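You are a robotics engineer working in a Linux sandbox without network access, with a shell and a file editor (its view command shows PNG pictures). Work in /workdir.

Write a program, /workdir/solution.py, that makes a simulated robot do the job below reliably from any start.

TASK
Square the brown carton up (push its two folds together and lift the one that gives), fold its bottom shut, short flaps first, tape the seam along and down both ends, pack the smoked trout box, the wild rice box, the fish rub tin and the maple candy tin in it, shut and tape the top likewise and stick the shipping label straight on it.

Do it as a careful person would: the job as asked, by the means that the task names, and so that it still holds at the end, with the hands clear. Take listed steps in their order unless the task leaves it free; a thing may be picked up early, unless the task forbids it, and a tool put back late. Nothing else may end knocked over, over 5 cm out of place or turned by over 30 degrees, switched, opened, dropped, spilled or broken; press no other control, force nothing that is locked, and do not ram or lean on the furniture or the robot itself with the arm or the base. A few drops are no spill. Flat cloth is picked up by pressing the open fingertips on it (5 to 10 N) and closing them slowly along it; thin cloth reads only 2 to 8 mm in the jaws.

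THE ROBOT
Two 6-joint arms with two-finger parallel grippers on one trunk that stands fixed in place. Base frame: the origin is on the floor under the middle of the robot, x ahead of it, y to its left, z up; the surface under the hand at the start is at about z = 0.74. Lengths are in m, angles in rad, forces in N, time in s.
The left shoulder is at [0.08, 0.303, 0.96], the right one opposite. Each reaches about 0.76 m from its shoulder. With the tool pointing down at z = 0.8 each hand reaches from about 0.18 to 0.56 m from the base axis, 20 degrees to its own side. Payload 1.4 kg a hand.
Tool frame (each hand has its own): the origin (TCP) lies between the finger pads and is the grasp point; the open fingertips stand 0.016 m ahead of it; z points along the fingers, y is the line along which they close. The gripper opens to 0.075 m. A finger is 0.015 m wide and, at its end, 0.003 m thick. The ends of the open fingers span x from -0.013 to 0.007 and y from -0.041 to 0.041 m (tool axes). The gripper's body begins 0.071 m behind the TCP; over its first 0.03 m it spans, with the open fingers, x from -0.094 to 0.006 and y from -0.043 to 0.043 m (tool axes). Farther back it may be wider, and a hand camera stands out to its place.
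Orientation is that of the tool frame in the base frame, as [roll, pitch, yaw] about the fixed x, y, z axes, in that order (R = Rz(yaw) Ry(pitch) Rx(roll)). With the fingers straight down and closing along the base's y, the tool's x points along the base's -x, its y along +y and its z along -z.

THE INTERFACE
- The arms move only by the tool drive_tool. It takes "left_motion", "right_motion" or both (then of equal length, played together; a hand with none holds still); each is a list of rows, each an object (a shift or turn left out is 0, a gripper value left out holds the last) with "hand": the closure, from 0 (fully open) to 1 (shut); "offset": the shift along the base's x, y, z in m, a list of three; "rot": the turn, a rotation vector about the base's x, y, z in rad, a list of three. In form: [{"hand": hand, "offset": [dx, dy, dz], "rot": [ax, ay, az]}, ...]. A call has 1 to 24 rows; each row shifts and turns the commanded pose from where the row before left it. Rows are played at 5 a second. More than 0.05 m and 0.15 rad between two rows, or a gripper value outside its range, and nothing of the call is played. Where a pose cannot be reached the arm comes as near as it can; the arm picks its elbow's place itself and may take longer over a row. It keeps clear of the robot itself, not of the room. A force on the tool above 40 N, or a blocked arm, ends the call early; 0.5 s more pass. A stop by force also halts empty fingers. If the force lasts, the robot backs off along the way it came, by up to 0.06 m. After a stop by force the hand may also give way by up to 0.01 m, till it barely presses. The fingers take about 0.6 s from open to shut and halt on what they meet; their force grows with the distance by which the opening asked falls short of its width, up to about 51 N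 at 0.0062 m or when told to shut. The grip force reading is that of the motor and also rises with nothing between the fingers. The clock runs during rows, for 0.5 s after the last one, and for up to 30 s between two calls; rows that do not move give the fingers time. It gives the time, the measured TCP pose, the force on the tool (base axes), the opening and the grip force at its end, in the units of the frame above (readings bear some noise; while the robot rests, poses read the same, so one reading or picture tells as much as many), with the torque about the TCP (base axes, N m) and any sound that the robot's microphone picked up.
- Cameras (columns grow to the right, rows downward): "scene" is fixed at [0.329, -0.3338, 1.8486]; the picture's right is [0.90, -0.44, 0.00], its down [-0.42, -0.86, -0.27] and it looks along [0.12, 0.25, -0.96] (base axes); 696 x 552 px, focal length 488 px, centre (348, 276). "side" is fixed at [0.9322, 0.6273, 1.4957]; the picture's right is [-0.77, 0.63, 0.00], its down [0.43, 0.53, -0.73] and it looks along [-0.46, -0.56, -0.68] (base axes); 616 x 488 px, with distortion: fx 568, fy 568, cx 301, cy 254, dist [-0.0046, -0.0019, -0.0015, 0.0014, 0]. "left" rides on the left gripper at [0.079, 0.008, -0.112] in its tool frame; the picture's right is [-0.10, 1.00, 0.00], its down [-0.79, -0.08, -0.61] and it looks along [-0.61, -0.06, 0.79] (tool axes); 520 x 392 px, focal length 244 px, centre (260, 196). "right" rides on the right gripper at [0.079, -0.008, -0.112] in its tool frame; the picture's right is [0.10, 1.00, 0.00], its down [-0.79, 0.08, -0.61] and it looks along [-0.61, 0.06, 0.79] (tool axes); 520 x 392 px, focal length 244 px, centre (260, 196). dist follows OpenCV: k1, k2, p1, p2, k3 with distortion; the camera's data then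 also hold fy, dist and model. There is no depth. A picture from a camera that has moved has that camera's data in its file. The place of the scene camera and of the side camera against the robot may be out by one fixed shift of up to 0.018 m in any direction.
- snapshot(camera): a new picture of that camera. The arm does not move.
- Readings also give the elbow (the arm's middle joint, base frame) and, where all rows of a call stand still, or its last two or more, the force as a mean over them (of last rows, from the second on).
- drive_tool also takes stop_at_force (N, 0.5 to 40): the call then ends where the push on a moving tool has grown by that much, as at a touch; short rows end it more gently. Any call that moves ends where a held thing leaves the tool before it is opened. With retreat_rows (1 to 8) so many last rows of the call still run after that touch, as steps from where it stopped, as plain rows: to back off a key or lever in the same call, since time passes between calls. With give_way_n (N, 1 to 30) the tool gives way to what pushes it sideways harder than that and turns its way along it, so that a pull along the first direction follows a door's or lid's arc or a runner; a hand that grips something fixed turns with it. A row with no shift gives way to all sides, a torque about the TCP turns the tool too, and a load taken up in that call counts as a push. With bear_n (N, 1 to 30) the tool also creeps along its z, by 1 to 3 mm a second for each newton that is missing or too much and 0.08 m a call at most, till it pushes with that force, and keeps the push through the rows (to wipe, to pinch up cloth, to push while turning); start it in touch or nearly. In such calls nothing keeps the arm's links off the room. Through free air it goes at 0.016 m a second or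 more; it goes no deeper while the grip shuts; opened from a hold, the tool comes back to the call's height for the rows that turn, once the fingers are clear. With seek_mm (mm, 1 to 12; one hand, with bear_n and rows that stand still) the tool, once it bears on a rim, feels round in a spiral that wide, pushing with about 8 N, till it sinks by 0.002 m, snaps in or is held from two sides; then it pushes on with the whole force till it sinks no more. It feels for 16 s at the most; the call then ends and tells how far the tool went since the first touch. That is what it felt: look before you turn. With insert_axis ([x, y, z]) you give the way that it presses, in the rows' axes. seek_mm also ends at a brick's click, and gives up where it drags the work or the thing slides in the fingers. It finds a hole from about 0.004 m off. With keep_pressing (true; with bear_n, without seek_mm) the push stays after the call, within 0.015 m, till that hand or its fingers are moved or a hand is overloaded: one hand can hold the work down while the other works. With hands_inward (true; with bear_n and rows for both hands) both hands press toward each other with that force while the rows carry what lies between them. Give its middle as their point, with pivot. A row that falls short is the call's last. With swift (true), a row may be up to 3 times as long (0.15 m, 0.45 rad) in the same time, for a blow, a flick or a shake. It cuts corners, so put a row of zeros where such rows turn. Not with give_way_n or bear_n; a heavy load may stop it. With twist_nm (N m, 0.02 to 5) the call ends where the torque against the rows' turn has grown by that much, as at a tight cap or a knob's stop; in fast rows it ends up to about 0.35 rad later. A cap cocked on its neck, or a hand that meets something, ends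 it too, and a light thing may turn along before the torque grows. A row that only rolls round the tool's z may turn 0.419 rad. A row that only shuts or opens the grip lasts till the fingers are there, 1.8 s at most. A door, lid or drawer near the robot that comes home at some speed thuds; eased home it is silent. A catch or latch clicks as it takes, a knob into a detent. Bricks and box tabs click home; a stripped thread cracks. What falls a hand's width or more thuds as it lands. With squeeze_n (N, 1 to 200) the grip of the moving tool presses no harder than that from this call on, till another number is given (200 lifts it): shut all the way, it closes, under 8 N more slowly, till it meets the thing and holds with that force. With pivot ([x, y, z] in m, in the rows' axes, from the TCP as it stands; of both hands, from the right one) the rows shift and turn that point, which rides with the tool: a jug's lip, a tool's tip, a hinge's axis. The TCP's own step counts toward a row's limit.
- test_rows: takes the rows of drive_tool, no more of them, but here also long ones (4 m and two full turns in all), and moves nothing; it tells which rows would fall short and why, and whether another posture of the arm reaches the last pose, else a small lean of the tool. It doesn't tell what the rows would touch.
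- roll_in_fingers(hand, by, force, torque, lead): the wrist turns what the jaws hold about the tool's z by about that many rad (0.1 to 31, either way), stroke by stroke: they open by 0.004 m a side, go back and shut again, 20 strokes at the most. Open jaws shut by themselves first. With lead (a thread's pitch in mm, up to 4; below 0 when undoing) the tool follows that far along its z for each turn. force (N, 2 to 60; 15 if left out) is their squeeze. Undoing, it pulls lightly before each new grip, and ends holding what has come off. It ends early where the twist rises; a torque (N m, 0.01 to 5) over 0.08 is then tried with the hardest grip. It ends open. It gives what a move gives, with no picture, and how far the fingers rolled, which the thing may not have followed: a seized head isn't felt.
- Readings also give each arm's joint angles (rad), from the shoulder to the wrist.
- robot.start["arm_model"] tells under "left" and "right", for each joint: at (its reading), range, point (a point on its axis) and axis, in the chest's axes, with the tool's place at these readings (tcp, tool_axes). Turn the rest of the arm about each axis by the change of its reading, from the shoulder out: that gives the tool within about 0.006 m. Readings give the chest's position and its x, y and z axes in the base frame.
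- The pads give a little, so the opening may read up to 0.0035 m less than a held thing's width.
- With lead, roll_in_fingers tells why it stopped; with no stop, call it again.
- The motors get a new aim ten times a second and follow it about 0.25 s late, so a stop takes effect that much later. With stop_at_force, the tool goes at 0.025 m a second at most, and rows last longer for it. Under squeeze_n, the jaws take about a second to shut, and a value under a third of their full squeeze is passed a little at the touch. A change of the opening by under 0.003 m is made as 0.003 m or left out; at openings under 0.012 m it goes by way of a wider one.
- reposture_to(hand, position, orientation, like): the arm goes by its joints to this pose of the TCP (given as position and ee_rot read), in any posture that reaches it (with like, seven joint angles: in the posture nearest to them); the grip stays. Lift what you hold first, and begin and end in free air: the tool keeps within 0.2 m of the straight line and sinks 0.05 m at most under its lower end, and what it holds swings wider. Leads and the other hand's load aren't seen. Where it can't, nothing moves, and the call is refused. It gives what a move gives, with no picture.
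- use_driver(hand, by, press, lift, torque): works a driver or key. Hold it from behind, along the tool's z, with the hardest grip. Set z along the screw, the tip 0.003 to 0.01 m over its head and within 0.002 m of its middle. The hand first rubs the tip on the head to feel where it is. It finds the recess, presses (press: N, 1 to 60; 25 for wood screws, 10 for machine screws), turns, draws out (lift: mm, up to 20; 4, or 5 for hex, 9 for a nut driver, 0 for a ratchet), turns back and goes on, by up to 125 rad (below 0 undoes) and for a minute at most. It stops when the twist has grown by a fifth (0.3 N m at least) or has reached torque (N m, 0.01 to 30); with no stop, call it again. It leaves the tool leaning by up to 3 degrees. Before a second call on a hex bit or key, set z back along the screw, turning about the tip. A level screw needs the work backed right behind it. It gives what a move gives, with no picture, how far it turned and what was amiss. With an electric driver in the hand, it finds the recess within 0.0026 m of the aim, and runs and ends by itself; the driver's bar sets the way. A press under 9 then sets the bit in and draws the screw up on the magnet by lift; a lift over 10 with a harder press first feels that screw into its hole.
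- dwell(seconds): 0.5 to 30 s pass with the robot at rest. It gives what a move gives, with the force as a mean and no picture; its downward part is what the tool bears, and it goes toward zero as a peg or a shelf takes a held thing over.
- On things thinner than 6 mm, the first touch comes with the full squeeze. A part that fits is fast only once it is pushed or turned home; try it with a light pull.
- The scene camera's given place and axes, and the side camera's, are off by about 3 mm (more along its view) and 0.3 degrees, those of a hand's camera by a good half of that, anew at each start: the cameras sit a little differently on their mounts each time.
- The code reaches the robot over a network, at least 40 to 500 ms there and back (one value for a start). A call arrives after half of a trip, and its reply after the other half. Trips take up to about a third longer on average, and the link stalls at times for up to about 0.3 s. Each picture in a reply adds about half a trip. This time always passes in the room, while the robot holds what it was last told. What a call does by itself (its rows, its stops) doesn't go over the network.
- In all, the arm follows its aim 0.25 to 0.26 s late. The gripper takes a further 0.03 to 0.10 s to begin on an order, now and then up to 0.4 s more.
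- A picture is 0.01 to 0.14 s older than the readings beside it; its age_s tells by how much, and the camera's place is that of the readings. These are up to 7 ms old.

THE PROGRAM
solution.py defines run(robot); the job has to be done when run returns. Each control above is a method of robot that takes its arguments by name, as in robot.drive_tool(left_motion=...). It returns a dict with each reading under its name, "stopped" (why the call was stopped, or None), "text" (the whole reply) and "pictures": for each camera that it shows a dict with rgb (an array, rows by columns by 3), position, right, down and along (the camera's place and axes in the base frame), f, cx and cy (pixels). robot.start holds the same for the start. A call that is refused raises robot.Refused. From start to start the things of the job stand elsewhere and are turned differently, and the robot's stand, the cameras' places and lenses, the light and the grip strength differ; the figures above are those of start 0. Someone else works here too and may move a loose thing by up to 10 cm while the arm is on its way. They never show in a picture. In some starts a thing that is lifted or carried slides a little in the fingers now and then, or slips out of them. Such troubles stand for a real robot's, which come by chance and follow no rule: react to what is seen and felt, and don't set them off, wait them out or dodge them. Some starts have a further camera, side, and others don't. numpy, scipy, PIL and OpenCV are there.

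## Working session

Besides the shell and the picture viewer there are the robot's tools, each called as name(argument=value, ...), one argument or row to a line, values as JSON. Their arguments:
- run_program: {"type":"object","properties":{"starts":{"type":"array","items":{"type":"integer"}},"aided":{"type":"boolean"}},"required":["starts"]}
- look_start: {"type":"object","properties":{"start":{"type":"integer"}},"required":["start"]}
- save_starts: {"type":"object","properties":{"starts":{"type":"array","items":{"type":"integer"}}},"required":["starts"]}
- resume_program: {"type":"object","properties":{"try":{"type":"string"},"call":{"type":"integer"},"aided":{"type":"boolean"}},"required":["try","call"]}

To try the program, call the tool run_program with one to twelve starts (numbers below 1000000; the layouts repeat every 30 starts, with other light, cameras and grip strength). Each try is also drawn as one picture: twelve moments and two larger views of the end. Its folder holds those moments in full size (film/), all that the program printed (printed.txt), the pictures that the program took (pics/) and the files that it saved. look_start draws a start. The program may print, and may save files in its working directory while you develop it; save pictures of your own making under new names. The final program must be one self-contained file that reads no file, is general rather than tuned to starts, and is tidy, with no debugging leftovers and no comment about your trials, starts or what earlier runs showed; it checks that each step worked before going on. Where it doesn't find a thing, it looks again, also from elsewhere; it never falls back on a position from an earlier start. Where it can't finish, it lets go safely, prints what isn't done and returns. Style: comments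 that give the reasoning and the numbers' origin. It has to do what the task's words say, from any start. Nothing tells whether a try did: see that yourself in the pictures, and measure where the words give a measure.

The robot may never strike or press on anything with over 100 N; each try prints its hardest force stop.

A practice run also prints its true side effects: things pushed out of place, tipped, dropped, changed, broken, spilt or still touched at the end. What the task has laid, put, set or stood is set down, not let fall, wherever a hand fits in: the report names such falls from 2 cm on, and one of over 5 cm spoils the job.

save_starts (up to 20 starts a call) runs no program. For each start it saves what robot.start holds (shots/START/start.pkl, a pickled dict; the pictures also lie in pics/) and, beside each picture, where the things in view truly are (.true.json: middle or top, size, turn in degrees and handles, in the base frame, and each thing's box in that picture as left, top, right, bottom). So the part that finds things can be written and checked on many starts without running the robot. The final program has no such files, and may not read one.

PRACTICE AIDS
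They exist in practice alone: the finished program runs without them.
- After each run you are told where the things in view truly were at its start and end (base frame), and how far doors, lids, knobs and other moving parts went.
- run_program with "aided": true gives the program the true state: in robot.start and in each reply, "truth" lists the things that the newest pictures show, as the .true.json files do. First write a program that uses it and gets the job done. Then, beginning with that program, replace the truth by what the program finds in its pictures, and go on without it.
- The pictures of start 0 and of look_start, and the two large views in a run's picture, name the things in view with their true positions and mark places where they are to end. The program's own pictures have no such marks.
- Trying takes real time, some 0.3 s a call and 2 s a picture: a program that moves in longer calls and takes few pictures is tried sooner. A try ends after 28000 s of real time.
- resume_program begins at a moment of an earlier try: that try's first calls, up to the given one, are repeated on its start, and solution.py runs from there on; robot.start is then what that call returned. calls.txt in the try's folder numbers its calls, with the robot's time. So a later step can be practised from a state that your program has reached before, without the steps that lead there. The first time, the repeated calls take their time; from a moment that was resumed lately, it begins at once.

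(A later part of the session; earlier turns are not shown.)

```bash
cd /workdir && cat parts/40_vision.py; cat dev.py devsol.py rp.py lg
```

```text
# ---------------------------------------------------------------- finding things

# Where a thing is: its reference point on the table and its heading.
Place = namedtuple("Place", "p heading")
Good = namedtuple("Good", "name colour length width height")
TROUT = Good("smoked trout box", "red", 0.12, 0.052, 0.028)
RICE = Good("wild rice box", "green", 0.10, 0.05, 0.036)
FISH_RUB = Good("fish rub tin", "yellow", 0.053, 0.053, 0.039)
MAPLE = Good("maple candy tin", "blue", 0.053, 0.053, 0.039)
GOODS = (TROUT, RICE, FISH_RUB, MAPLE)

# The carton: half its length and width, the height of its walls, the depth of its flaps.
HALF_L, HALF_W, WALL, FLAP = 0.11, 0.08, 0.101, 0.08
FLAT_HALF = (WALL / 2 + FLAP, HALF_L + HALF_W)

# The gun lying on its side, from its handle's middle, with x towards the roller.
GUN_AXIS = TABLE + 0.029
ROLL, ROLLER = vec(0.131, 0.027, 0), vec(0.238, -0.033, 0)
LABEL_HEIGHT = TABLE + 0.075


class Colours:
    """A view's colours against the blue table's, which takes out the cast and the exposure."""

    def __init__(self, view):
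        logs = np.log(cv2.GaussianBlur(view.rgb.astype(np.float32), (0, 0), 0.7) + 8)
        x, y = np.meshgrid(np.linspace(0.33, 0.75, 40), np.linspace(-0.62, 0.62, 100))
        table = sample(logs, view.project(np.stack([x, y, 0 * x + TABLE], -1))).reshape(-1, 3)
        table = table[(table[:, 2] - table[:, 0] > 0.1) & (table[:, 0] > math.log(50))]
        logs -= np.median(table, 0) if len(table) else np.median(logs, (0, 1))
        warm, light = logs[..., 0] - logs[..., 2], logs.mean(-1)
        green = logs[..., 1] - (logs[..., 0] + logs[..., 2]) / 2
        self.light = light
        # Each bound lies between the two colours that it parts. Grey is at a warmth of 0.25.
        table = (np.abs(warm) < 0.13) & (np.abs(green) < 0.06) & (np.abs(light + 0.15) < 0.45)
        # White print on blue blends to the table's colour, but only in thin lines.
        self.table = cv2.morphologyEx(table.astype(np.uint8), cv2.MORPH_OPEN, np.ones((5, 5), np.uint8)) > 0
        # Glare pales a colour but leaves its hue: red is at 5 degrees, the tape roll 30, the
        # carton 33, yellow 45, green 123 and blue -142. The table has a fullness of 0.22.
        r, g, b = np.moveaxis(np.exp(logs + vec(-0.125, 0, 0.125)), -1, 0)
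        hue = np.degrees(np.arctan2(math.sqrt(3) * (g - b), 2 * r - g - b))
        full = 1 - np.minimum(np.minimum(r, g), b) / np.maximum(np.maximum(r, g), b)
        self.blue = (np.abs(hue + 142) < 20) & (full > 0.33)
        self.red = (np.abs(hue) < 17) & (full > 0.35)
        self.green = (np.abs(hue - 120) < 45) & (full > 0.12) & (light > -1.1)
        self.yellow = (np.abs(hue - 50) < 10) & (full > 0.5)
        self.tan = (np.abs(hue - 30) < 10) & (full > 0.28)
        self.orange = self.tan & (full > 0.56)
        self.brown = self.tan & ~self.orange
        self.white = (light > 0.33) & (warm < 0.48)
        self.dark = (light < -0.1) & (warm > 0.1) & (warm < 0.5) & (np.abs(green) < 0.08)


def sample(image, pixels):
    pixels = pixels.astype(np.float32)
    return cv2.remap(image.astype(np.float32), pixels[..., 0], pixels[..., 1], cv2.INTER_LINEAR)


def block(half_x, half_y, bottom, top):
    return np.array(list(itertools.product((-half_x, half_x), (-half_y, half_y), (bottom, top))))


def drum(radius, bottom, top):
    return np.array([at_height(ahead(a) * radius, z) for a in range(0, 360, 24) for z in (bottom, top)])


def is_tin(good):
    return good.length == good.width


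def shape_of(good):
    """A shape is a list of convex solids, each given by its corners."""
    if is_tin(good):
        return [drum(good.width / 2, 0, good.height)]
    return [block(good.length / 2, good.width / 2, 0, good.height)]


GUN_SHAPE = [block(0.066, 0.012, 0.016, 0.042) + X * 0.005, drum(0.055, 0.005, 0.053) + ROLL]
LABEL_SHAPE = [block(0.057, 0.038, LABEL_HEIGHT - TABLE, LABEL_HEIGHT - TABLE)]
FLAT_SHAPE = [block(*FLAT_HALF, 0.001, 0.01)]


def placed(shape, x, y, heading):
    R = turn(Z, heading)
    return [solid @ R.T + (x, y, TABLE) for solid in shape]


def put(shape, place):
    return placed(shape, *place.p[:2], place.heading)


def outline(view, solids):
    """The solids' picture: a window of the view, and how much of each pixel in it they cover."""
    pixels = [np.clip(view.project(solid), -2000, 2000) for solid in solids]
    size = view.rgb.shape[1::-1]
    low = np.clip(np.vstack(pixels).min(0) - 1, 0, np.subtract(size, 1)).astype(int)
    high = np.clip(np.vstack(pixels).max(0) + 3, low + 1, size).astype(int)
    mask = np.zeros((high - low)[::-1], np.uint8)
    for corners in pixels:
        cv2.fillConvexPoly(mask, cv2.convexHull(((corners - low) * 16).astype(np.int32)), 255, cv2.LINE_AA, 4)
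    return np.s_[low[1]:high[1], low[0]:high[0]], mask * np.float32(1 / 255)


def covered(view, image, solids):
    window, mask = outline(view, solids)
    return float((image[window] * mask).sum())


def share(view, image, solids):
    """The mean of an image over the solids, counting what is outside the view as nothing."""
    whole = max(cv2.contourArea(cv2.convexHull(view.project(solid).astype(np.float32))) for solid in solids)
    return covered(view, image, solids) / max(outline(view, solids)[1].sum(), whole, 1)


def climb(score, start, steps, halvings=5):
    """Pattern search for a maximum, in ever smaller steps."""
    best, value = np.array(start, float), score(start)
    for size in 0.5 ** np.arange(halvings):
        for _ in range(30):
            before = value
            for step in np.vstack([np.diag(steps), -np.diag(steps)]) * size:
                trial = score(best + step)
                if trial > value:
                    best, value = best + step, trial
            if value == before:
                break
    return best, value


def fit_shape(view, evidence, shape, seed, headings):
    """The place near seed where the shape covers most evidence, tried from several headings."""
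    evidence = cv2.GaussianBlur(evidence.astype(np.float32), (0, 0), 1.0)

    def score(pose):
        return covered(view, evidence, placed(shape, *pose))

    starts = sorted(((*seed(heading)[:2], heading) for heading in headings), key=score)[-2:]
    (x, y, heading), _ = max((climb(score, start, (0.008, 0.008, 6)) for start in starts), key=lambda r: r[1])
    return Place(vec(x, y, TABLE), heading)


def blobs(view, mask, z, least, gap=0.012):
    """The middles at height z of a mask's patches on the table, largest first. least is in m2."""
    pixel = norm(view.p - view.on_plane(view.centre, z)) / view.f
    near = cv2.dilate(mask.astype(np.uint8), np.ones((int(gap / pixel) + 1,) * 2, np.uint8))
    count, labels = cv2.connectedComponents(near)
    points = view.on_plane(np.c_[columns, rows], z)
    inside = (np.abs(points[:, 0] - 0.5) < 0.33) & (np.abs(points[:, 1]) < 0.8)
    points, labels = points[inside], labels[rows, columns][inside]
    areas = np.bincount(labels, (np.linalg.norm(points - view.p, axis=1) / view.f) ** 2, count)
    return [points[labels == k].mean(0) for k in np.argsort(-areas) if areas[k] > least]


def spot_good(view, good):
    colours = Colours(view)
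    own = getattr(colours, good.colour)
    # The print and the lid's rim count a little; what belongs to other things counts against.
    evidence = np.where(own, 1, np.where(colours.table | colours.brown, -1, np.where(colours.dark, 0, 0.6)))
    shape = shape_of(good)
    for middle in blobs(view, own, TABLE + good.height * 0.8, 0.0003)[:4]:
        place = fit_shape(view, evidence, shape, lambda _: middle, [0] if is_tin(good) else range(0, 180, 15))
        solids = put(shape, place)
        around = put([shape[0] * (1.7, 1.7, 1)], place)
        # The gun is blue too: its handle runs on past a tin's rim, and its hub lies in the roll.
        gun = good is MAPLE and (covered(view, own, around) > 1.3 * covered(view, own, solids)
                                 or share(view, colours.orange, around) > 0.12)
        if not gun and share(view, own, solids) > 0.15 and share(view, evidence, solids) > 0.5:
            return place
    return None


def spot_gun(view):
    """By the blue hub in its roll of tape, and the blue handle beside that."""
    colours = Colours(view)
    evidence = np.where(colours.orange | colours.blue, 1, np.where(colours.table, -1, np.where(colours.brown, 0, 0.3)))
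    for middle in blobs(view, colours.blue, TABLE + 0.055, 0.0008, gap=0.002)[:5]:
        if share(view, colours.tan, placed([drum(0.052, 0.053, 0.053)], *middle[:2], 0)) > 0.2:
            place = fit_shape(view, evidence, GUN_SHAPE, lambda h: middle - turn(Z, h) @ ROLL, range(-180, 180, 6))
            handle, roll = put(GUN_SHAPE, place)
            if (share(view, colours.blue, [handle]) > 0.15 and share(view, colours.table, [handle]) < 0.25
                    and share(view, colours.tan | colours.blue, [roll]) > 0.6):
                return place
    return None


def spot_label(view):
    """Its heading points along it away from the robot: the end that stands out is the near one."""
    colours = Colours(view)
    for middle in blobs(view, colours.white, LABEL_HEIGHT, 0.003, gap=0.004)[:6]:
        # Close the print, which is thinner than 12 mm.
        size = int(0.012 * view.f / norm(middle - view.p)) // 2 * 2 + 1
        paper = cv2.morphologyEx(colours.white.astype(np.uint8), cv2.MORPH_CLOSE, np.ones((size, size), np.uint8))
        place = fit_shape(view, paper * 2.0 - 1, LABEL_SHAPE, lambda _: middle, range(-90, 90, 15))
        inner, outer = (put([LABEL_SHAPE[0] * (k, k, 1)], place) for k in (1, 1.4))
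        # It is the one white patch of just its size that has the black feeder around it.
        if (share(view, paper, inner) > 0.85 and covered(view, paper, outer) < 1.12 * covered(view, paper, inner)
                and share(view, colours.dark, outer) > 0.12):
            return Place(place.p, wrap(place.heading, 180))
    return None


def table_in_view(view, colours):
    """The pixels that have the table behind them. The floor around it is as brown as the carton."""
    mask = np.zeros(colours.table.shape, np.uint8)
    patches, count = ndimage.label(colours.table)
    if count:
        sizes = np.bincount(patches[colours.table])
        rows, columns = np.nonzero(sizes[patches] > 0.05 * sizes.max())
        cv2.fillConvexPoly(mask, cv2.convexHull(np.c_[columns, rows].astype(np.int32)), 1)
    return mask > 0


def spot_flat(view):
    """The flat carton's middle, headed so that its short upper panel is on the left."""
    colours = Colours(view)
    card = colours.brown & table_in_view(view, colours)
    evidence = np.where(colours.table, -1, card)
    solid = cv2.erode(card.astype(np.uint8), np.ones((7, 7), np.uint8)) > 0
    for middle in blobs(view, solid, TABLE + 0.01, 0.02)[:2]:
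        place = fit_shape(view, evidence, FLAT_SHAPE, lambda _: middle, range(-90, 90, 10))
        if share(view, evidence, put(FLAT_SHAPE, place)) > 0.5:
            # The slots between the upper flaps are dark lines 0.03 m to the left of the middle.
            def slots(heading):
                grid = np.array([[(x, y, 0.01) for x in (-0.115, -0.1, -0.085, -0.07, 0.07, 0.085, 0.1, 0.115)]
                                 for y in np.arange(0.02, 0.041, 0.001)])
                lines = sample(colours.light, view.project(placed([grid], *place.p[:2], heading)[0]))
                return (lines - np.median(lines, 0)).mean(1).min()

            return Place(place.p, wrap(min((place.heading, place.heading + 180), key=slots)))
    return None


# Development harness: records every call, logs moves against the truth, replays records for resuming.
import sys,os,pickle,traceback,copy,time,glob
import numpy as np, cv2
import sol
from sol import *
class Diverged(BaseException): pass
def pack_reply(r):
    r=dict(r)
    if r.get('pictures'): r['pictures']={k:dict(v,rgb=cv2.imencode('.png',np.asarray(v['rgb']),[cv2.IMWRITE_PNG_COMPRESSION,1])[1]) for k,v in r['pictures'].items()}
    return r
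def unpack_reply(r):
    r=dict(r)
    if r.get('pictures'): r['pictures']={k:dict(v,rgb=cv2.imdecode(v['rgb'],1)) for k,v in r['pictures'].items()}
    return r
def load(d):
    """all records of a run, with those of the runs that it resumed"""
    out={}
    with open(d+'/rec.pkl','rb') as f:
        while True:
            try: x=pickle.load(f)
            except Exception: break
            if x[0]=='parent': out.update({n:v for n,v in load(x[1]).items() if n<=x[2]})
            else: out[x[0]]=x[1:]
    return out
def same(a,b):
    if isinstance(a,dict): return isinstance(b,dict) and a.keys()==b.keys() and all(same(a[k],b[k]) for k in a)
    if isinstance(a,list): return isinstance(b,list) and len(a)==len(b) and all(map(same,a,b))
    if isinstance(a,float): return abs(a-b)<TOL[0]
    return a==b
TOL=[2e-4]
class Refused(Exception): pass
class Proxy:
    def __init__(s,robot,rec=None,upto=0,n=0,out=None):
        s.robot,s.rec,s.upto,s.n,s.out=robot,rec,upto,n,out
        s.Refused=robot.Refused if robot else Refused
        s.start=unpack_reply(rec[0][2]) if rec else robot.start
        s.truth={}; s.time=0; s.note(s.start)
        if out and not rec: s.write((0,'start',{},pack_reply(s.start)))
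    def write(s,x):
        with open(s.out,'ab') as f: pickle.dump(x,f)
    def note(s,r):
        s.time=r.get('time',s.time)
        if 'truth' in r: s.truth={t['name'].replace('brown carton ',''):t for t in r['truth']}
    def __getattr__(s,c):
        if c not in('drive_tool','snapshot','dwell'): raise AttributeError(c)
        def f(**a):
            if s.n<s.upto:
                c0,a0,r=s.rec[s.n+1]
                if not s.robot and (c0!=c or not same(a0,a)): raise Diverged()
                r=unpack_reply(r)
            elif not s.robot: raise Diverged()
            else:
                r=getattr(s.robot,c)(**a); s.write((s.n+1,c,a,pack_reply(r)))
            s.n+=1; s.note(r); return r
        return f
LOG=['log.txt']
def log(*a):
    with open(LOG[0],'a') as f: print(*a,file=f)
def where(depth=2,skip=('move','play','travel','roll','call','look','wrapped','settle','park','let_go')):
    f=sys._getframe(depth); o=[]
    while f and len(o)<1:
        if f.f_code.co_filename.endswith('sol.py') and f.f_code.co_name not in skip and f.f_code.co_name[0]!='<': o.append('%s:%d'%(f.f_code.co_name,f.f_lineno))
        f=f.f_back
    return '<'.join(o)
def mm(v): return ','.join('%d'%round(x*1e3) for x in v)
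def carton(T):
    """true middle, heading"""
    if 'left wall' in T and 'right wall' in T:
        l,r=vec(*T['left wall']['centre']),vec(*T['right wall']['centre'])
        return (l+r)/2,wrap(heading_of(l-r)-90,180)
def state(T):
    c=carton(T); o=''
    if c: o='c %s h%.1f t%d w%.0f'%(mm(c[0]),c[1],T.get('brown carton',{}).get('tilt',-1),T['left wall']['now'])
    for e in('bottom','top'):
        a=[T.get('%s %s flap'%(w,e),{}).get('now') for w in('left','right','front','back')]
        if any(x is not None and abs(x)>1.5 for x in a) and not all(x is None or abs(x-90)<1.5 for x in a): o+=' %s[%s]'%(e[0].upper(),' '.join('-' if x is None else '%.0f'%x for x in a))
    return o
def thing(T,n):
    t=T.get(n)
    return '%s y%d t%d'%(mm(t['handles'][0] if 'handles' in t else t['centre']),t['yaw'],t['tilt']) if t else '-'
def show(x):
    if isinstance(x,Place): return '%s h%.1f'%(mm(x.p[:2]),x.heading)
    if isinstance(x,(tuple,list,np.ndarray)): return '('+' '.join(map(show,x))+')'
    if isinstance(x,(float,np.floating)): return '%.3g'%x
    return str(x)
def instrument(px):
    M=Rig.move; last=['']
    def wrapped(self,left=None,right=None,*a,**k):
        n0=px.n; h0=len(self.heard)
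        try: return M(self,left,right,*a,**k)
        finally:
            w=where(); o='%d %.0fs %s'%(px.n,px.time,w)+('*' if sys._getframe(1).f_code.co_name=='settle' else '')
            for h,ways in(('left',left),('right',right)):
                if ways is not None: A=self.arms[h]; o+=' %s[%s r%.0f w%.1f]'%(h[0].upper(),mm(A.lag()),math.degrees(norm(rotvec(A.pose()[1]@A.R.T))),A.opening*1e3)
            s=state(px.truth)
            if any(k in w for k in('gun','set_down','lay_tape','tape_seam')): s+=' G '+thing(px.truth,'blue tape gun')
            if 'label' in w: s+=' Lb '+thing(px.truth,'shipping label')
            if any(k in w for k in('good','inside')): s+=' | '+' | '.join(thing(px.truth,g.name) for g in GOODS)
            if s!=last[0]: o+=' '+s
            last[0]=s; log(o,self.heard[h0:].replace('\n',' ')[:60])
    Rig.move=wrapped
    def spy(name,true):
        F=getattr(sol,name)
        def wrapped(*a,**k):
            r=F(*a,**k); log('%d  = %s %s %s'%(px.n,name,show(r),true(*a))); return r
        setattr(sol,name,wrapped)
    spy('spot_good',lambda v,g:'%s %s T %s'%(v.hand or'',g.name[:5],thing(px.truth,g.name)))
    spy('spot_gun',lambda v:'%s T %s'%(v.hand or'',thing(px.truth,'blue tape gun')))
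    spy('spot_label',lambda v:'%s T %s'%(v.hand or'',thing(px.truth,'shipping label')))
    def flat(v):
        t=px.truth.get('brown carton'); return 'T %s h%d'%(mm((vec(*t['centre'])-.08*ahead(t['yaw']+180))[:2]),wrap(t['yaw']+90)) if t else ''
    spy('spot_flat',flat); spy('fit_carton',lambda *a:'T '+state(px.truth))
    for n in('still_there',)+tuple(getattr(sol,n).__name__ for n in dir(sol) if n.startswith('is_') and n!='is_tin'): spy(n,lambda *a:'')
    A=sol.adjust
    def adjust(views):
        key='/workdir/v/adj_%x.pkl'%int(sum(int(v.rgb[::7,::7].sum())*(i+1) for i,v in enumerate(views)))
        r=pickle.load(open(key,'rb')) if os.path.exists(key) else A(views); pickle.dump(r,open(key,'wb'))
        log('  = adjust miss %.2f scene %s'%(r[1],mm(r[0][0,:3])),*[np.degrees(r[0][i,6:12]).round(1) for i in(1,2)]); return r
    sol.adjust=adjust
def go(px,ck=None,stop=99,save=None,after=None):
    instrument(px)
    try:
        if ck: k0,px.n,rig,bench=pickle.load(open(ck,'rb')); rig.robot=px
        else: rig=Rig(px); k0=0; bench=survey(rig)
        for k,(name,step) in enumerate(STEPS):
            if k<k0: continue
            if save: rig.robot=None; pickle.dump((k,px.n,rig,bench),open(save,'wb')); rig.robot=px
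            if k>=stop: break
            log('== %d %s (call %d, %.0f s)'%(k,name,px.n,px.time)); step(rig,bench)
        else: rig.park(*SIDE)
        if after: after(rig,bench)
        log('== END',px.n,px.time); ok='ok'
    except Failed as e:
        ok='FAILED %s @%s'%(e,' '.join('%s:%d'%(f.name,f.lineno) for f in traceback.extract_tb(e.__traceback__)[1:] if f.name not in('wrapped','move','play'))); log('==',px.n,ok)
    except Exception: ok=traceback.format_exc()[-500:]; log(ok)
    if px.robot:
        print(px.n,ok[:200])
        if ok!='ok':
            for cam in('scene','side'):
                try: px.snapshot(camera=cam)
                except Exception: pass
def run(robot,stop=99,after=None):
    """resume/START.pkl, if there, says what to resume"""
    start=os.getcwd().split('_start')[-1]; cfg='/workdir/resume/%s.pkl'%start
    if robot.start['time']>0:
        parent,upto,ck=pickle.load(open(cfg,'rb')); px=Proxy(robot,load(parent),upto,out='rec.pkl'); px.write(('parent',parent,upto)); go(px,ck,stop,after=after)
    else: go(Proxy(robot,out='rec.pkl'),None,stop,after=after)
import sys; sys.path.insert(0,'/workdir')
import dev
def run(robot): dev.run(robot,STOP)
STOP=99
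# rp.py RUN[_startS] [N]: replay offline with the current sol.py up to the first changed call (or N); prepares resume/S.pkl; log in v/rp.log
import dev,sys,glob,pickle,os
a=sys.argv[1].split('_'); d=glob.glob('/workdir/runs/%s_start%s'%(a[0].zfill(3),a[1] if a[1:] else '*'))[0]; s=d.split('_start')[1]
rec=dev.load(d); N=int(sys.argv[2]) if sys.argv[2:] else max(rec)
if sys.argv[3:]: dev.TOL[0]=float(sys.argv[3])
dev.LOG[0]='/workdir/v/rp%s.log'%s; open(dev.LOG[0],'w'); ck='/workdir/resume/ck%s.pkl'%s
if os.path.exists(ck): os.remove(ck)
px=dev.Proxy(None,rec,N)
try: dev.go(px,save=ck); print('program ended at',px.n)
except dev.Diverged:
    import traceback; print('stops in',' '.join('%s:%d'%(f.name,f.lineno) for f in traceback.extract_tb(sys.exc_info()[2]) if f.filename.endswith('sol.py')))
pickle.dump((d,px.n,ck if os.path.exists(ck) else None),open('/workdir/resume/%s.pkl'%s,'wb')); print(os.path.basename(d),'call',px.n,'of',max(rec))
#!/bin/bash
# lg RUN_S from [to] : log lines without settles and calibration
d=$(ls -d /workdir/runs/$(printf %03d $((10#${1%_*})))_start${1#*_})
awk -v a=${2:-0} -v b=${3:-99999} '{n=($1=="==")?last:$1+0; last=n} n>=a&&n<=b' $d/log.txt | grep -v '^[0-9]* [0-9]*s [a-z_]*:[0-9]*\*' | grep -v ' calibrate:' | sed 's/^\([0-9]*\) [0-9]*s /\1 /; s/ w0.0//g; s/  */ /g' | cut -c1-${W:-190}
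```

```bash
cd /workdir && ./lg 82_2 160 222
```

```text
160 stand_up:1376 R[0,-1,-3 r0 w37.6] 
161 stand_up:1377 R[27,5,7 r8 w37.6] 
== 4 fold its bottom shut (call 161, 320 s)
162 carry_by_flaps:1441 R[1,-1,-2 r0 w37.6] 
163 = fit_carton (416,29 h-0.8 (3 -2.75 0.75 -0.5 -14.4) 0.891) T 
164 carry_by_flaps:1444 L[1,0,2 r0 w60.4] R[1,1,0 r0 w59.7] c 420,30,871 h0.3 t90 w74 B[0 -0 0 -3] 
165 carry_by_flaps:1445 L[1,1,-2 r0 w60.4] R[0,1,3 r0 w59.7] 
168 = still_there True 
169 carry_by_flaps:1448 L[0,-2,0 r1 w60.4] R[0,0,1 r0 w59.7] 
170 carry_by_flaps:1449 L[0,0,0 r0 w2.6] R[1,-2,0 r1 w2.6] c 420,28,871 h0.8 t90 w89 B[0 1 0 -3] 
171 carry_by_flaps:1451 L[-2,2,-2 r1 w2.6] R[1,-2,-1 r0 w2.6] c 452,-104,874 h6.7 t91 w88 B[1 -0 0 -3] 
172 carry_by_flaps:1452 L[-1,2,1 r1 w2.6] R[2,-2,0 r0 w2.6] c 454,-103,872 h6.9 t90 w88 B[0 0 0 -3] 
175 fold_short_flaps:1478 L[1,3,0 r0 w2.6] R[-1,0,-4 r1 w54.9] c 455,-104,872 h6.7 t90 w88 B[-5 0 0 -3] 
177 fold_short_flaps:1479 R[5,-2,-1 r2 w54.6] c 460,-101,871 h7.9 t90 w88 B[-5 122 0 -6] 
178 fold_short_flaps:1480 R[-1,-1,2 r0 w74.8] c 460,-101,871 h7.9 t90 w88 B[-5 69 0 -6] 
181 fold_short_flaps:1482 R[-2,4,-1 r1 w74.8] c 460,-101,871 h7.9 t90 w88 B[-5 124 0 -6] 
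183 fold_short_flaps:1483 R[-1,0,-3 r0 w23.1] c 460,-100,871 h8.0 t90 w88 B[-5 156 0 -6] 
184 fold_short_flaps:1492 L[-1,5,-2 r1 w55.4] c 460,-100,871 h8.0 t90 w88 B[-1 156 0 -6] 
186 fold_short_flaps:1493 L[3,7,6 r1 w55.3] c 460,-100,871 h7.7 t90 w91 B[129 157 1 -6] 
187 fold_short_flaps:1494 L[-2,6,-4 r1 w35.5] c 460,-100,871 h7.7 t90 w91 B[75 157 1 -6] 
190 fold_short_flaps:1496 L[-3,4,1 r1 w35.5] c 460,-100,871 h7.7 t90 w91 B[103 157 2 -] 
191 fold_short_flaps:1497 R[-1,1,-4 r1 w70.2] c 460,-100,871 h7.7 t90 w91 B[103 96 2 -6] 
192 fold_long_flaps:1508 R[-1,0,1 r0 w55.3] c 461,-100,871 h7.7 t90 w91 B[103 96 2 -6] 
193 fold_long_flaps:1510 R[2,1,3 r0 w55.3] 
194 fold_long_flaps:1514 L[9,5,0 r3 w35.5] R[-24,7,-14 r7 w50.2] c 464,-100,871 h7.2 t90 w92 B[102 96 1 -6] 
195 fold_long_flaps:1514 L[21,7,1 r6 w35.5] R[-40,9,-21 r12 w50.2] c 469,-108,871 h1.0 t90 w92 B[101 95 -2 -6] 
196 fold_long_flaps:1514 L[20,7,2 r6 w35.5] R[-40,7,-21 r12 w50.0] c 460,-119,872 h-5.9 t90 w92 B[101 95 -5 -6] 
197 fold_long_flaps:1514 L[17,5,2 r5 w35.5] R[-34,-4,-28 r11 w50.2] c 452,-123,871 h-9.8 t90 w91 B[102 95 -3 -6] 
198 fold_long_flaps:1514 L[7,3,0 r2 w35.4] R[-18,-14,-33 r8 w50.2] c 454,-124,871 h-8.7 t90 w90 B[107 101 -2 -6] 
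199 fold_long_flaps:1515 R[-18,-14,-33 r8 w50.2] 
200 fold_long_flaps:1516 R[0,0,-3 r0 w50.2] c 454,-124,871 h-8.7 t90 w90 B[107 96 -2 -6] 
201 fold_long_flaps:1524 R[10,9,22 r5] c 484,-114,871 h0.5 t90 w88 B[107 96 -2 -6] T[- - -0 2] 
202 fold_long_flaps:1525 L[-1,5,-2 r1 w59.7] c 484,-114,871 h0.3 t90 w88 B[75 96 -1 -6] T[- 0 - 2] 
203 fold_long_flaps:1530 L[22,7,4 r6 w59.7] R[-21,4,-4 r5] c 484,-114,871 h0.3 t90 w88 B[75 96 -0 -6] 
204 fold_long_flaps:1530 L[34,11,3 r8 w59.7] R[-46,2,-25 r12] c 496,-122,871 h-6.4 t90 w88 B[75 101 0 -6] 
205 fold_long_flaps:1530 L[34,15,-1 r9 w59.7] R[-56,0,-31 r15] c 501,-125,871 h-9.8 t90 w89 B[75 105 2 -6] 
206 fold_long_flaps:1530 L[20,28,-29 r8 w59.7] R[-56,0,-33 r15] c 503,-125,871 h-10.3 t90 w89 B[75 106 2 -6] T[- - -0 2] 
207 fold_long_flaps:1530 L[2,35,-49 r10 w59.7] R[-46,1,-30 r12] c 503,-126,871 h-10.3 t90 w89 B[75 103 0 -6] 
208 fold_long_flaps:1530 L[-4,31,-36 r8 w59.7] R[-30,3,-24 r8] c 503,-126,871 h-10.3 t90 w89 B[75 96 1 -6] 
209 fold_long_flaps:1530 L[-2,24,-16 r5 w59.8] R[-10,4,-12 r3] c 503,-127,871 h-10.3 t90 w90 B[75 96 5 -6] 
210 fold_long_flaps:1532 L[-2,24,-16 r5 w59.8] 
211 fold_long_flaps:1540 L[-2,5,0 r1 w54.6] R[-1,2,-4 r1] c 504,-130,871 h-10.1 t90 w90 B[74 96 2 -6] 
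212 fold_long_flaps:1543 R[-1,-1,-1 r0] 
215 fold_long_flaps:1545 L[0,5,2 r1 w54.6] c 504,-130,871 h-9.8 t90 w90 B[104 95 6 -6] 
== 5 tape its bottom (call 215, 427 s)
216 tape_seam:1632 R[-1,0,1 r0] c 504,-130,871 h-9.8 t90 w90 B[104 95 6 -6] G - 
217 = fit_carton (543,-140 h-9.6 () 0.763) T c 504,-130,871 h-9.8 t90 w90 B[104 95 6 -6]
218 = spot_gun 267,-257 h-80.6 T -
220 take_gun:1101 R[-1,1,1 r1 w55.3] B[104 95 6 -6] G 271,-253,769 y-80 t0 
221 = still_there False 
222 take_gun:1114 R[0,1,1 r1 w55.3] 
```

```bash
cd /workdir && cat fl.py; grep -n "def longflaps" -A60 gn.py | head -90
```

```text
from st import *
class Flap:
    def __init__(s,c,h,name,hand,t=0,pitch=20):
        """name: left/right (short), near/far (long); t: shift along the hinge towards the hand's own side"""
        s.hand=hand; s.h=h; sd=SIDE[hand]
        s.u=hv(h+{'left':-90,'right':90,'near':0,'far':180}[name]); short=name in SIDE
        s.m=c-s.u*(.11 if short else .0805)+(-Z*.003 if short else hv(h+90)*sd*t)
        s.R=down(h if short else h-90*sd,pitch); s.axis=np.cross(Z,s.u); s.M=.33 if short else .45
    def pinch(s,g,up=0,th=0,r=.063):
        Q=rot(s.axis,th*D); return (s.m+Q@Z*r+Z*up,Q@s.R,g,O)
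    def push(s,th,lean,w=.055,r=.058,F=None,up=0):
        Q=rot(s.axis,th*D); R=rot(s.axis,-lean*D)@s.R; n=Q@s.u
        tip=V(0,-np.sign(R[:,1]@s.u)*w/2,.016)
        if F is None: F=min(th,39)/39*s.M/r
        return (tipat(s.m+Q@Z*r-n*.003+Z*up,R,tip),R,1-w/.075,n*F)
def slean(th): return np.interp(th,(0,20,50,100,125),(5,10,20,20,10))
def clamp(f,z,w,out,F=0):
    """outer pad `out` outside the hinge, tips z above it"""
    R=down(f.h,10)
    return (tipat(f.m+f.u*(w/2-out)+Z*z-hv(f.h)*.018,R,V(0,0,.016)),R,1-w/.075,-Z*F)
def foldshort(b,f,dbg=False):
    hd=f.hand
    b.move(**{hd:[f.push(0,5,r=.062)]})
    path=((15,10,.062,1.5),(30,14,.062,2.5),(45,18,.062,3),(60,20,.062,3),(75,20,.062,3),(90,20,.06,3),(105,18,.058,3.5),(120,12,.056,4))
    b.move(**{hd:[f.push(t,ln,r=r,F=F) for t,ln,r,F in path]},step=.012,hold=8); tube(b)
    b.move(**{hd:[f.push(t,ln,r=.056,F=0) for t,ln in ((100,15),(80,15))]+[f.push(70,10,F=0,up=.03),clamp(f,.045,.075,.014)]},step=.02); b.settle(hd); tube(b)
    b.move(**{hd:[clamp(f,-.0415,.075,.014,3)]},step=.015); b.show('deep',[hd]); tube(b)
    b.move(**{hd:[clamp(f,-.0415,w,o,2) for w,o in ((.06,.011),(.045,.008),(.033,.005),(.0235,.003))]},step=.005); b.show('sq',[hd]); tube(b)
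def unclamp(b,f):
    b.move(**{f.hand:[clamp(f,-.04,.045,.008),clamp(f,-.035,.07,.014),clamp(f,.02,.07,.014),clamp(f,.10,.07,.014)]},step=.02)
def recal(b,f):
    """hinge from the pinch reading"""
    P,R=b.pose(f.hand); f.m=f.m+f.u*((P-f.m)@f.u)
22:def longflaps(b,c,h):
23-    u=hv(h); m=hv(h+90)
24-    F=Flap(c,h,'far','right',0,50); N=Flap(c,h,'near','left',.05,50)
25-    def p(f,th,ln,w,r,N,up=0): 
26-        P,Q,g,_=f.push(th,ln,w=w,r=r,F=0,up=up); n=rot(f.axis,min(th+5,90)*D)@f.u
27-        return P,Q,g,n*N
28-    def far(*a):
29-        P,Q,g,N_=p(F,*a); s=-m*.3*(N_@u)
30-        b.move(right=[(P,Q,g,N_+s)],left=[(None,None,None,-Z*4-(N_*V(1,1,0)+s)*.8)],step=.012); b.show(a[0]); tube(b)
31-    b.move(right=[F.push(-12,-30,F=0,up=.05)],step=.04); b.settle('right'); b.move(right=[F.push(-8,-30,F=0)]); b.show('far'); tube(b)
32-    for th,f in ((8,4),(15,7),(35,8),(60,8),(90,10)): far(th,np.interp(th,(0,30,80),(-30,-22,0)),.05,.065,f)
33-    b.move(right=[p(F,90,0,.05,.065,10)],hold=10)
34-    b.move(right=[p(F,70,0,.05,.065,4),p(F,50,0,.05,.065,0),p(F,50,-5,.05,.06,0,.025)],step=.015)
35-    nearflap(b,c,h)
36-def nearflap(b,c,h):
37-    u=hv(h); m=hv(h+90); N=Flap(c,h,'near','left',.04,45)
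38-    def p(f,th,ln,w,r,N,up=0): 
39-        P,Q,g,_=f.push(th,ln,w=w,r=r,F=0,up=up); n=rot(f.axis,min(th+5,90)*D)@f.u
40-        return P,Q,g,n*N
41-    R=rot(m,-22*D)@down(h+90,45)
42-    def hook(x,z,F=O): return (tipat(c+u*x-m*.02+Z*z,R,V(0,0,.016)),R,1,F)
43-    b.move(right=[hook(.07,.06),hook(.115,.01),hook(.115,-.015),hook(.10,-.015)],step=.02); b.show('hook'); tube(b)
44-    b.move(left=[p(N,-6,5,.06,.062,0)],step=.015); b.show('up'); tube(b)
45-    for th,ln,f in ((8,8,4),(15,10,7),(25,14,9),(40,22,10),(55,25,10),(70,25,10),(88,25,10)):
46-        P,Q,g,N_=p(N,th,ln,.06,.062,f); s=-m*.3*(N_@u); H=(N_@u)*.85+.5
47-        b.move(left=[(P,Q,g,N_+s)],right=[hook(.10,-.015,-u*H-s*.3-Z*.7*H)],step=.012); b.show(th); tube(b)
48-        if th==40: b.snap('side')
49-    b.move(left=[(None,None,None,None)],hold=10)
50-    R2=down(h-90,40)
51-    def press(z,F,w=.055): return (tipat(c+m*.065+Z*z,R2,V(.002,0,.016)),R2,1-w/.075,-Z*F)
52-    b.move(left=[p(N,70,25,.06,.062,4),p(N,50,20,.06,.062,0),p(N,50,20,.06,.062,0,.03),press(.075,0)],right=[hook(.10,-.015),hook(.10,-.015),hook(.115,0),hook(.09,.06)],step=.015); tube(b)
53-    b.move(right=[(V(.40,-.33,1.0),down(0,15),0)]); b.settle('left')
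54-    for z,F in ((.04,0),(.025,8),(.012,14),(.003,18)): b.move(left=[press(z,F)],step=.01); b.show(z); tube(b)
55-def stagegun(b):
56-    H,yaw=gunpose(b); log(H,yaw)
57-    P=H+hv(yaw)*.02; R=down(yaw,10)
58-    b.move(right=[(P+Z*.1,R,.3),(P+Z*.06,R,.3)]); b.settle('right'); b.move(right=[(P,R,.3)]); b.move(right=[(None,None,1)])
59-    b.h['right'].carry=(4.2,V(-.09,0,0))
60-    b.move(right=[(P+V(0,-.015,.03),None),(P+V(-.03,-.02,.11),None)],step=.015)
61-    H,yaw=V(.24,-.23,.769),-74; P=H+hv(yaw)*.02; R=down(yaw,10)
62-    b.move(right=[(P+Z*.12,R),(P+Z*.03,R)],step=.025); b.settle('right'); b.move(right=[(P,R)],step=.012)
63-    b.h['right'].carry=(0,O); b.move(right=[(P,R)]); b.move(right=[(None,None,.3)]); b.move(right=[(P+Z*.17,R)]); b.snap('scene')
64-def takegun(b,c,h):
65-    H,yaw=gunpose(b); P=H+hv(yaw)*GS; R=down(yaw+180); m=hv(h+90)
66-    b.move(right=[(P+Z*.17+Y*-.04,down(20)),(P+Z*.17,R),(P+Z*.06,R)],step=.04,turn=.14); b.settle('right'); b.move(right=[(P,R,.3)]); b.move(right=[(None,None,1)])
67-    b.h['right'].carry=(4.2,V(.06,0,0)); b.h['right'].at=V(.176,.04,0)
68-    b.move(right=[(P+Z*.16,None)],step=.02)
69-    b.move(right=[gtool(c-m*.32-Z*.02-X*.04,m,60),gtool(c-m*.15-Z*.055,m,115)],step=.03,turn=.1); b.settle('right'); gshow(b,c,h,'pre')
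70-def tape(b,c,h):
71-    m=hv(h+90); u=hv(h)
72-    def k(s,z,al,Fm=0,Fz=0): return gtool(c+m*s+Z*z+u*.008,m,al,m*Fm+Z*Fz)
73-    def go(*a,**kw):
74-        b.move(right=[k(*a)],step=.012,turn=.07,**kw); gshow(b,c,h,a[:2]); tube(b)
75-    go(-.14,-.055,93); go(-.118,-.055,93); go(-.116,-.055,93,7); go(-.116,-.025,93,7,1); go(-.116,.0,90,6.5,1)
76-    go(-.116,.01,86,1,1); go(-.11,.028,80); go(-.085,.024,75); b.snap('side'); go(-.085,.012,75,1,-7); b.snap('side'); go(-.06,.012,75,.5,-7); go(-.03,.012,75,.5,-7); b.snap('scene')
77-    P=b.h['left'].P
78-    b.move(left=[(None,None,None,O),(P+m*.02+Z*.015,None),(P+m*.14+Z*.05,None),(V(.44,.42,1.10),down(-10,45),1)]); tube(b)
79-    go(.04,.012,58,.5,-7); go(.105,.012,35,.5,-6.5); go(.125,.014,25,.5,0); go(.14,.005,3); go(.14,-.015,3)
80-    R=down(-10,35,-22)
81-    def hold(z,F=O,s=.02): return (tipat(c+m*s+Z*z,R,V(0,0,.016)),R,1,F)
82-    b.move(left=[(c+m*.22+Z*.21,down(-10,45,-10)),hold(.14,s=.04),hold(.03)],step=.035); b.settle('left'); b.move(left=[hold(0),hold(0,-Z*14)],step=.012); b.show('hold'); b.snap('side')
```

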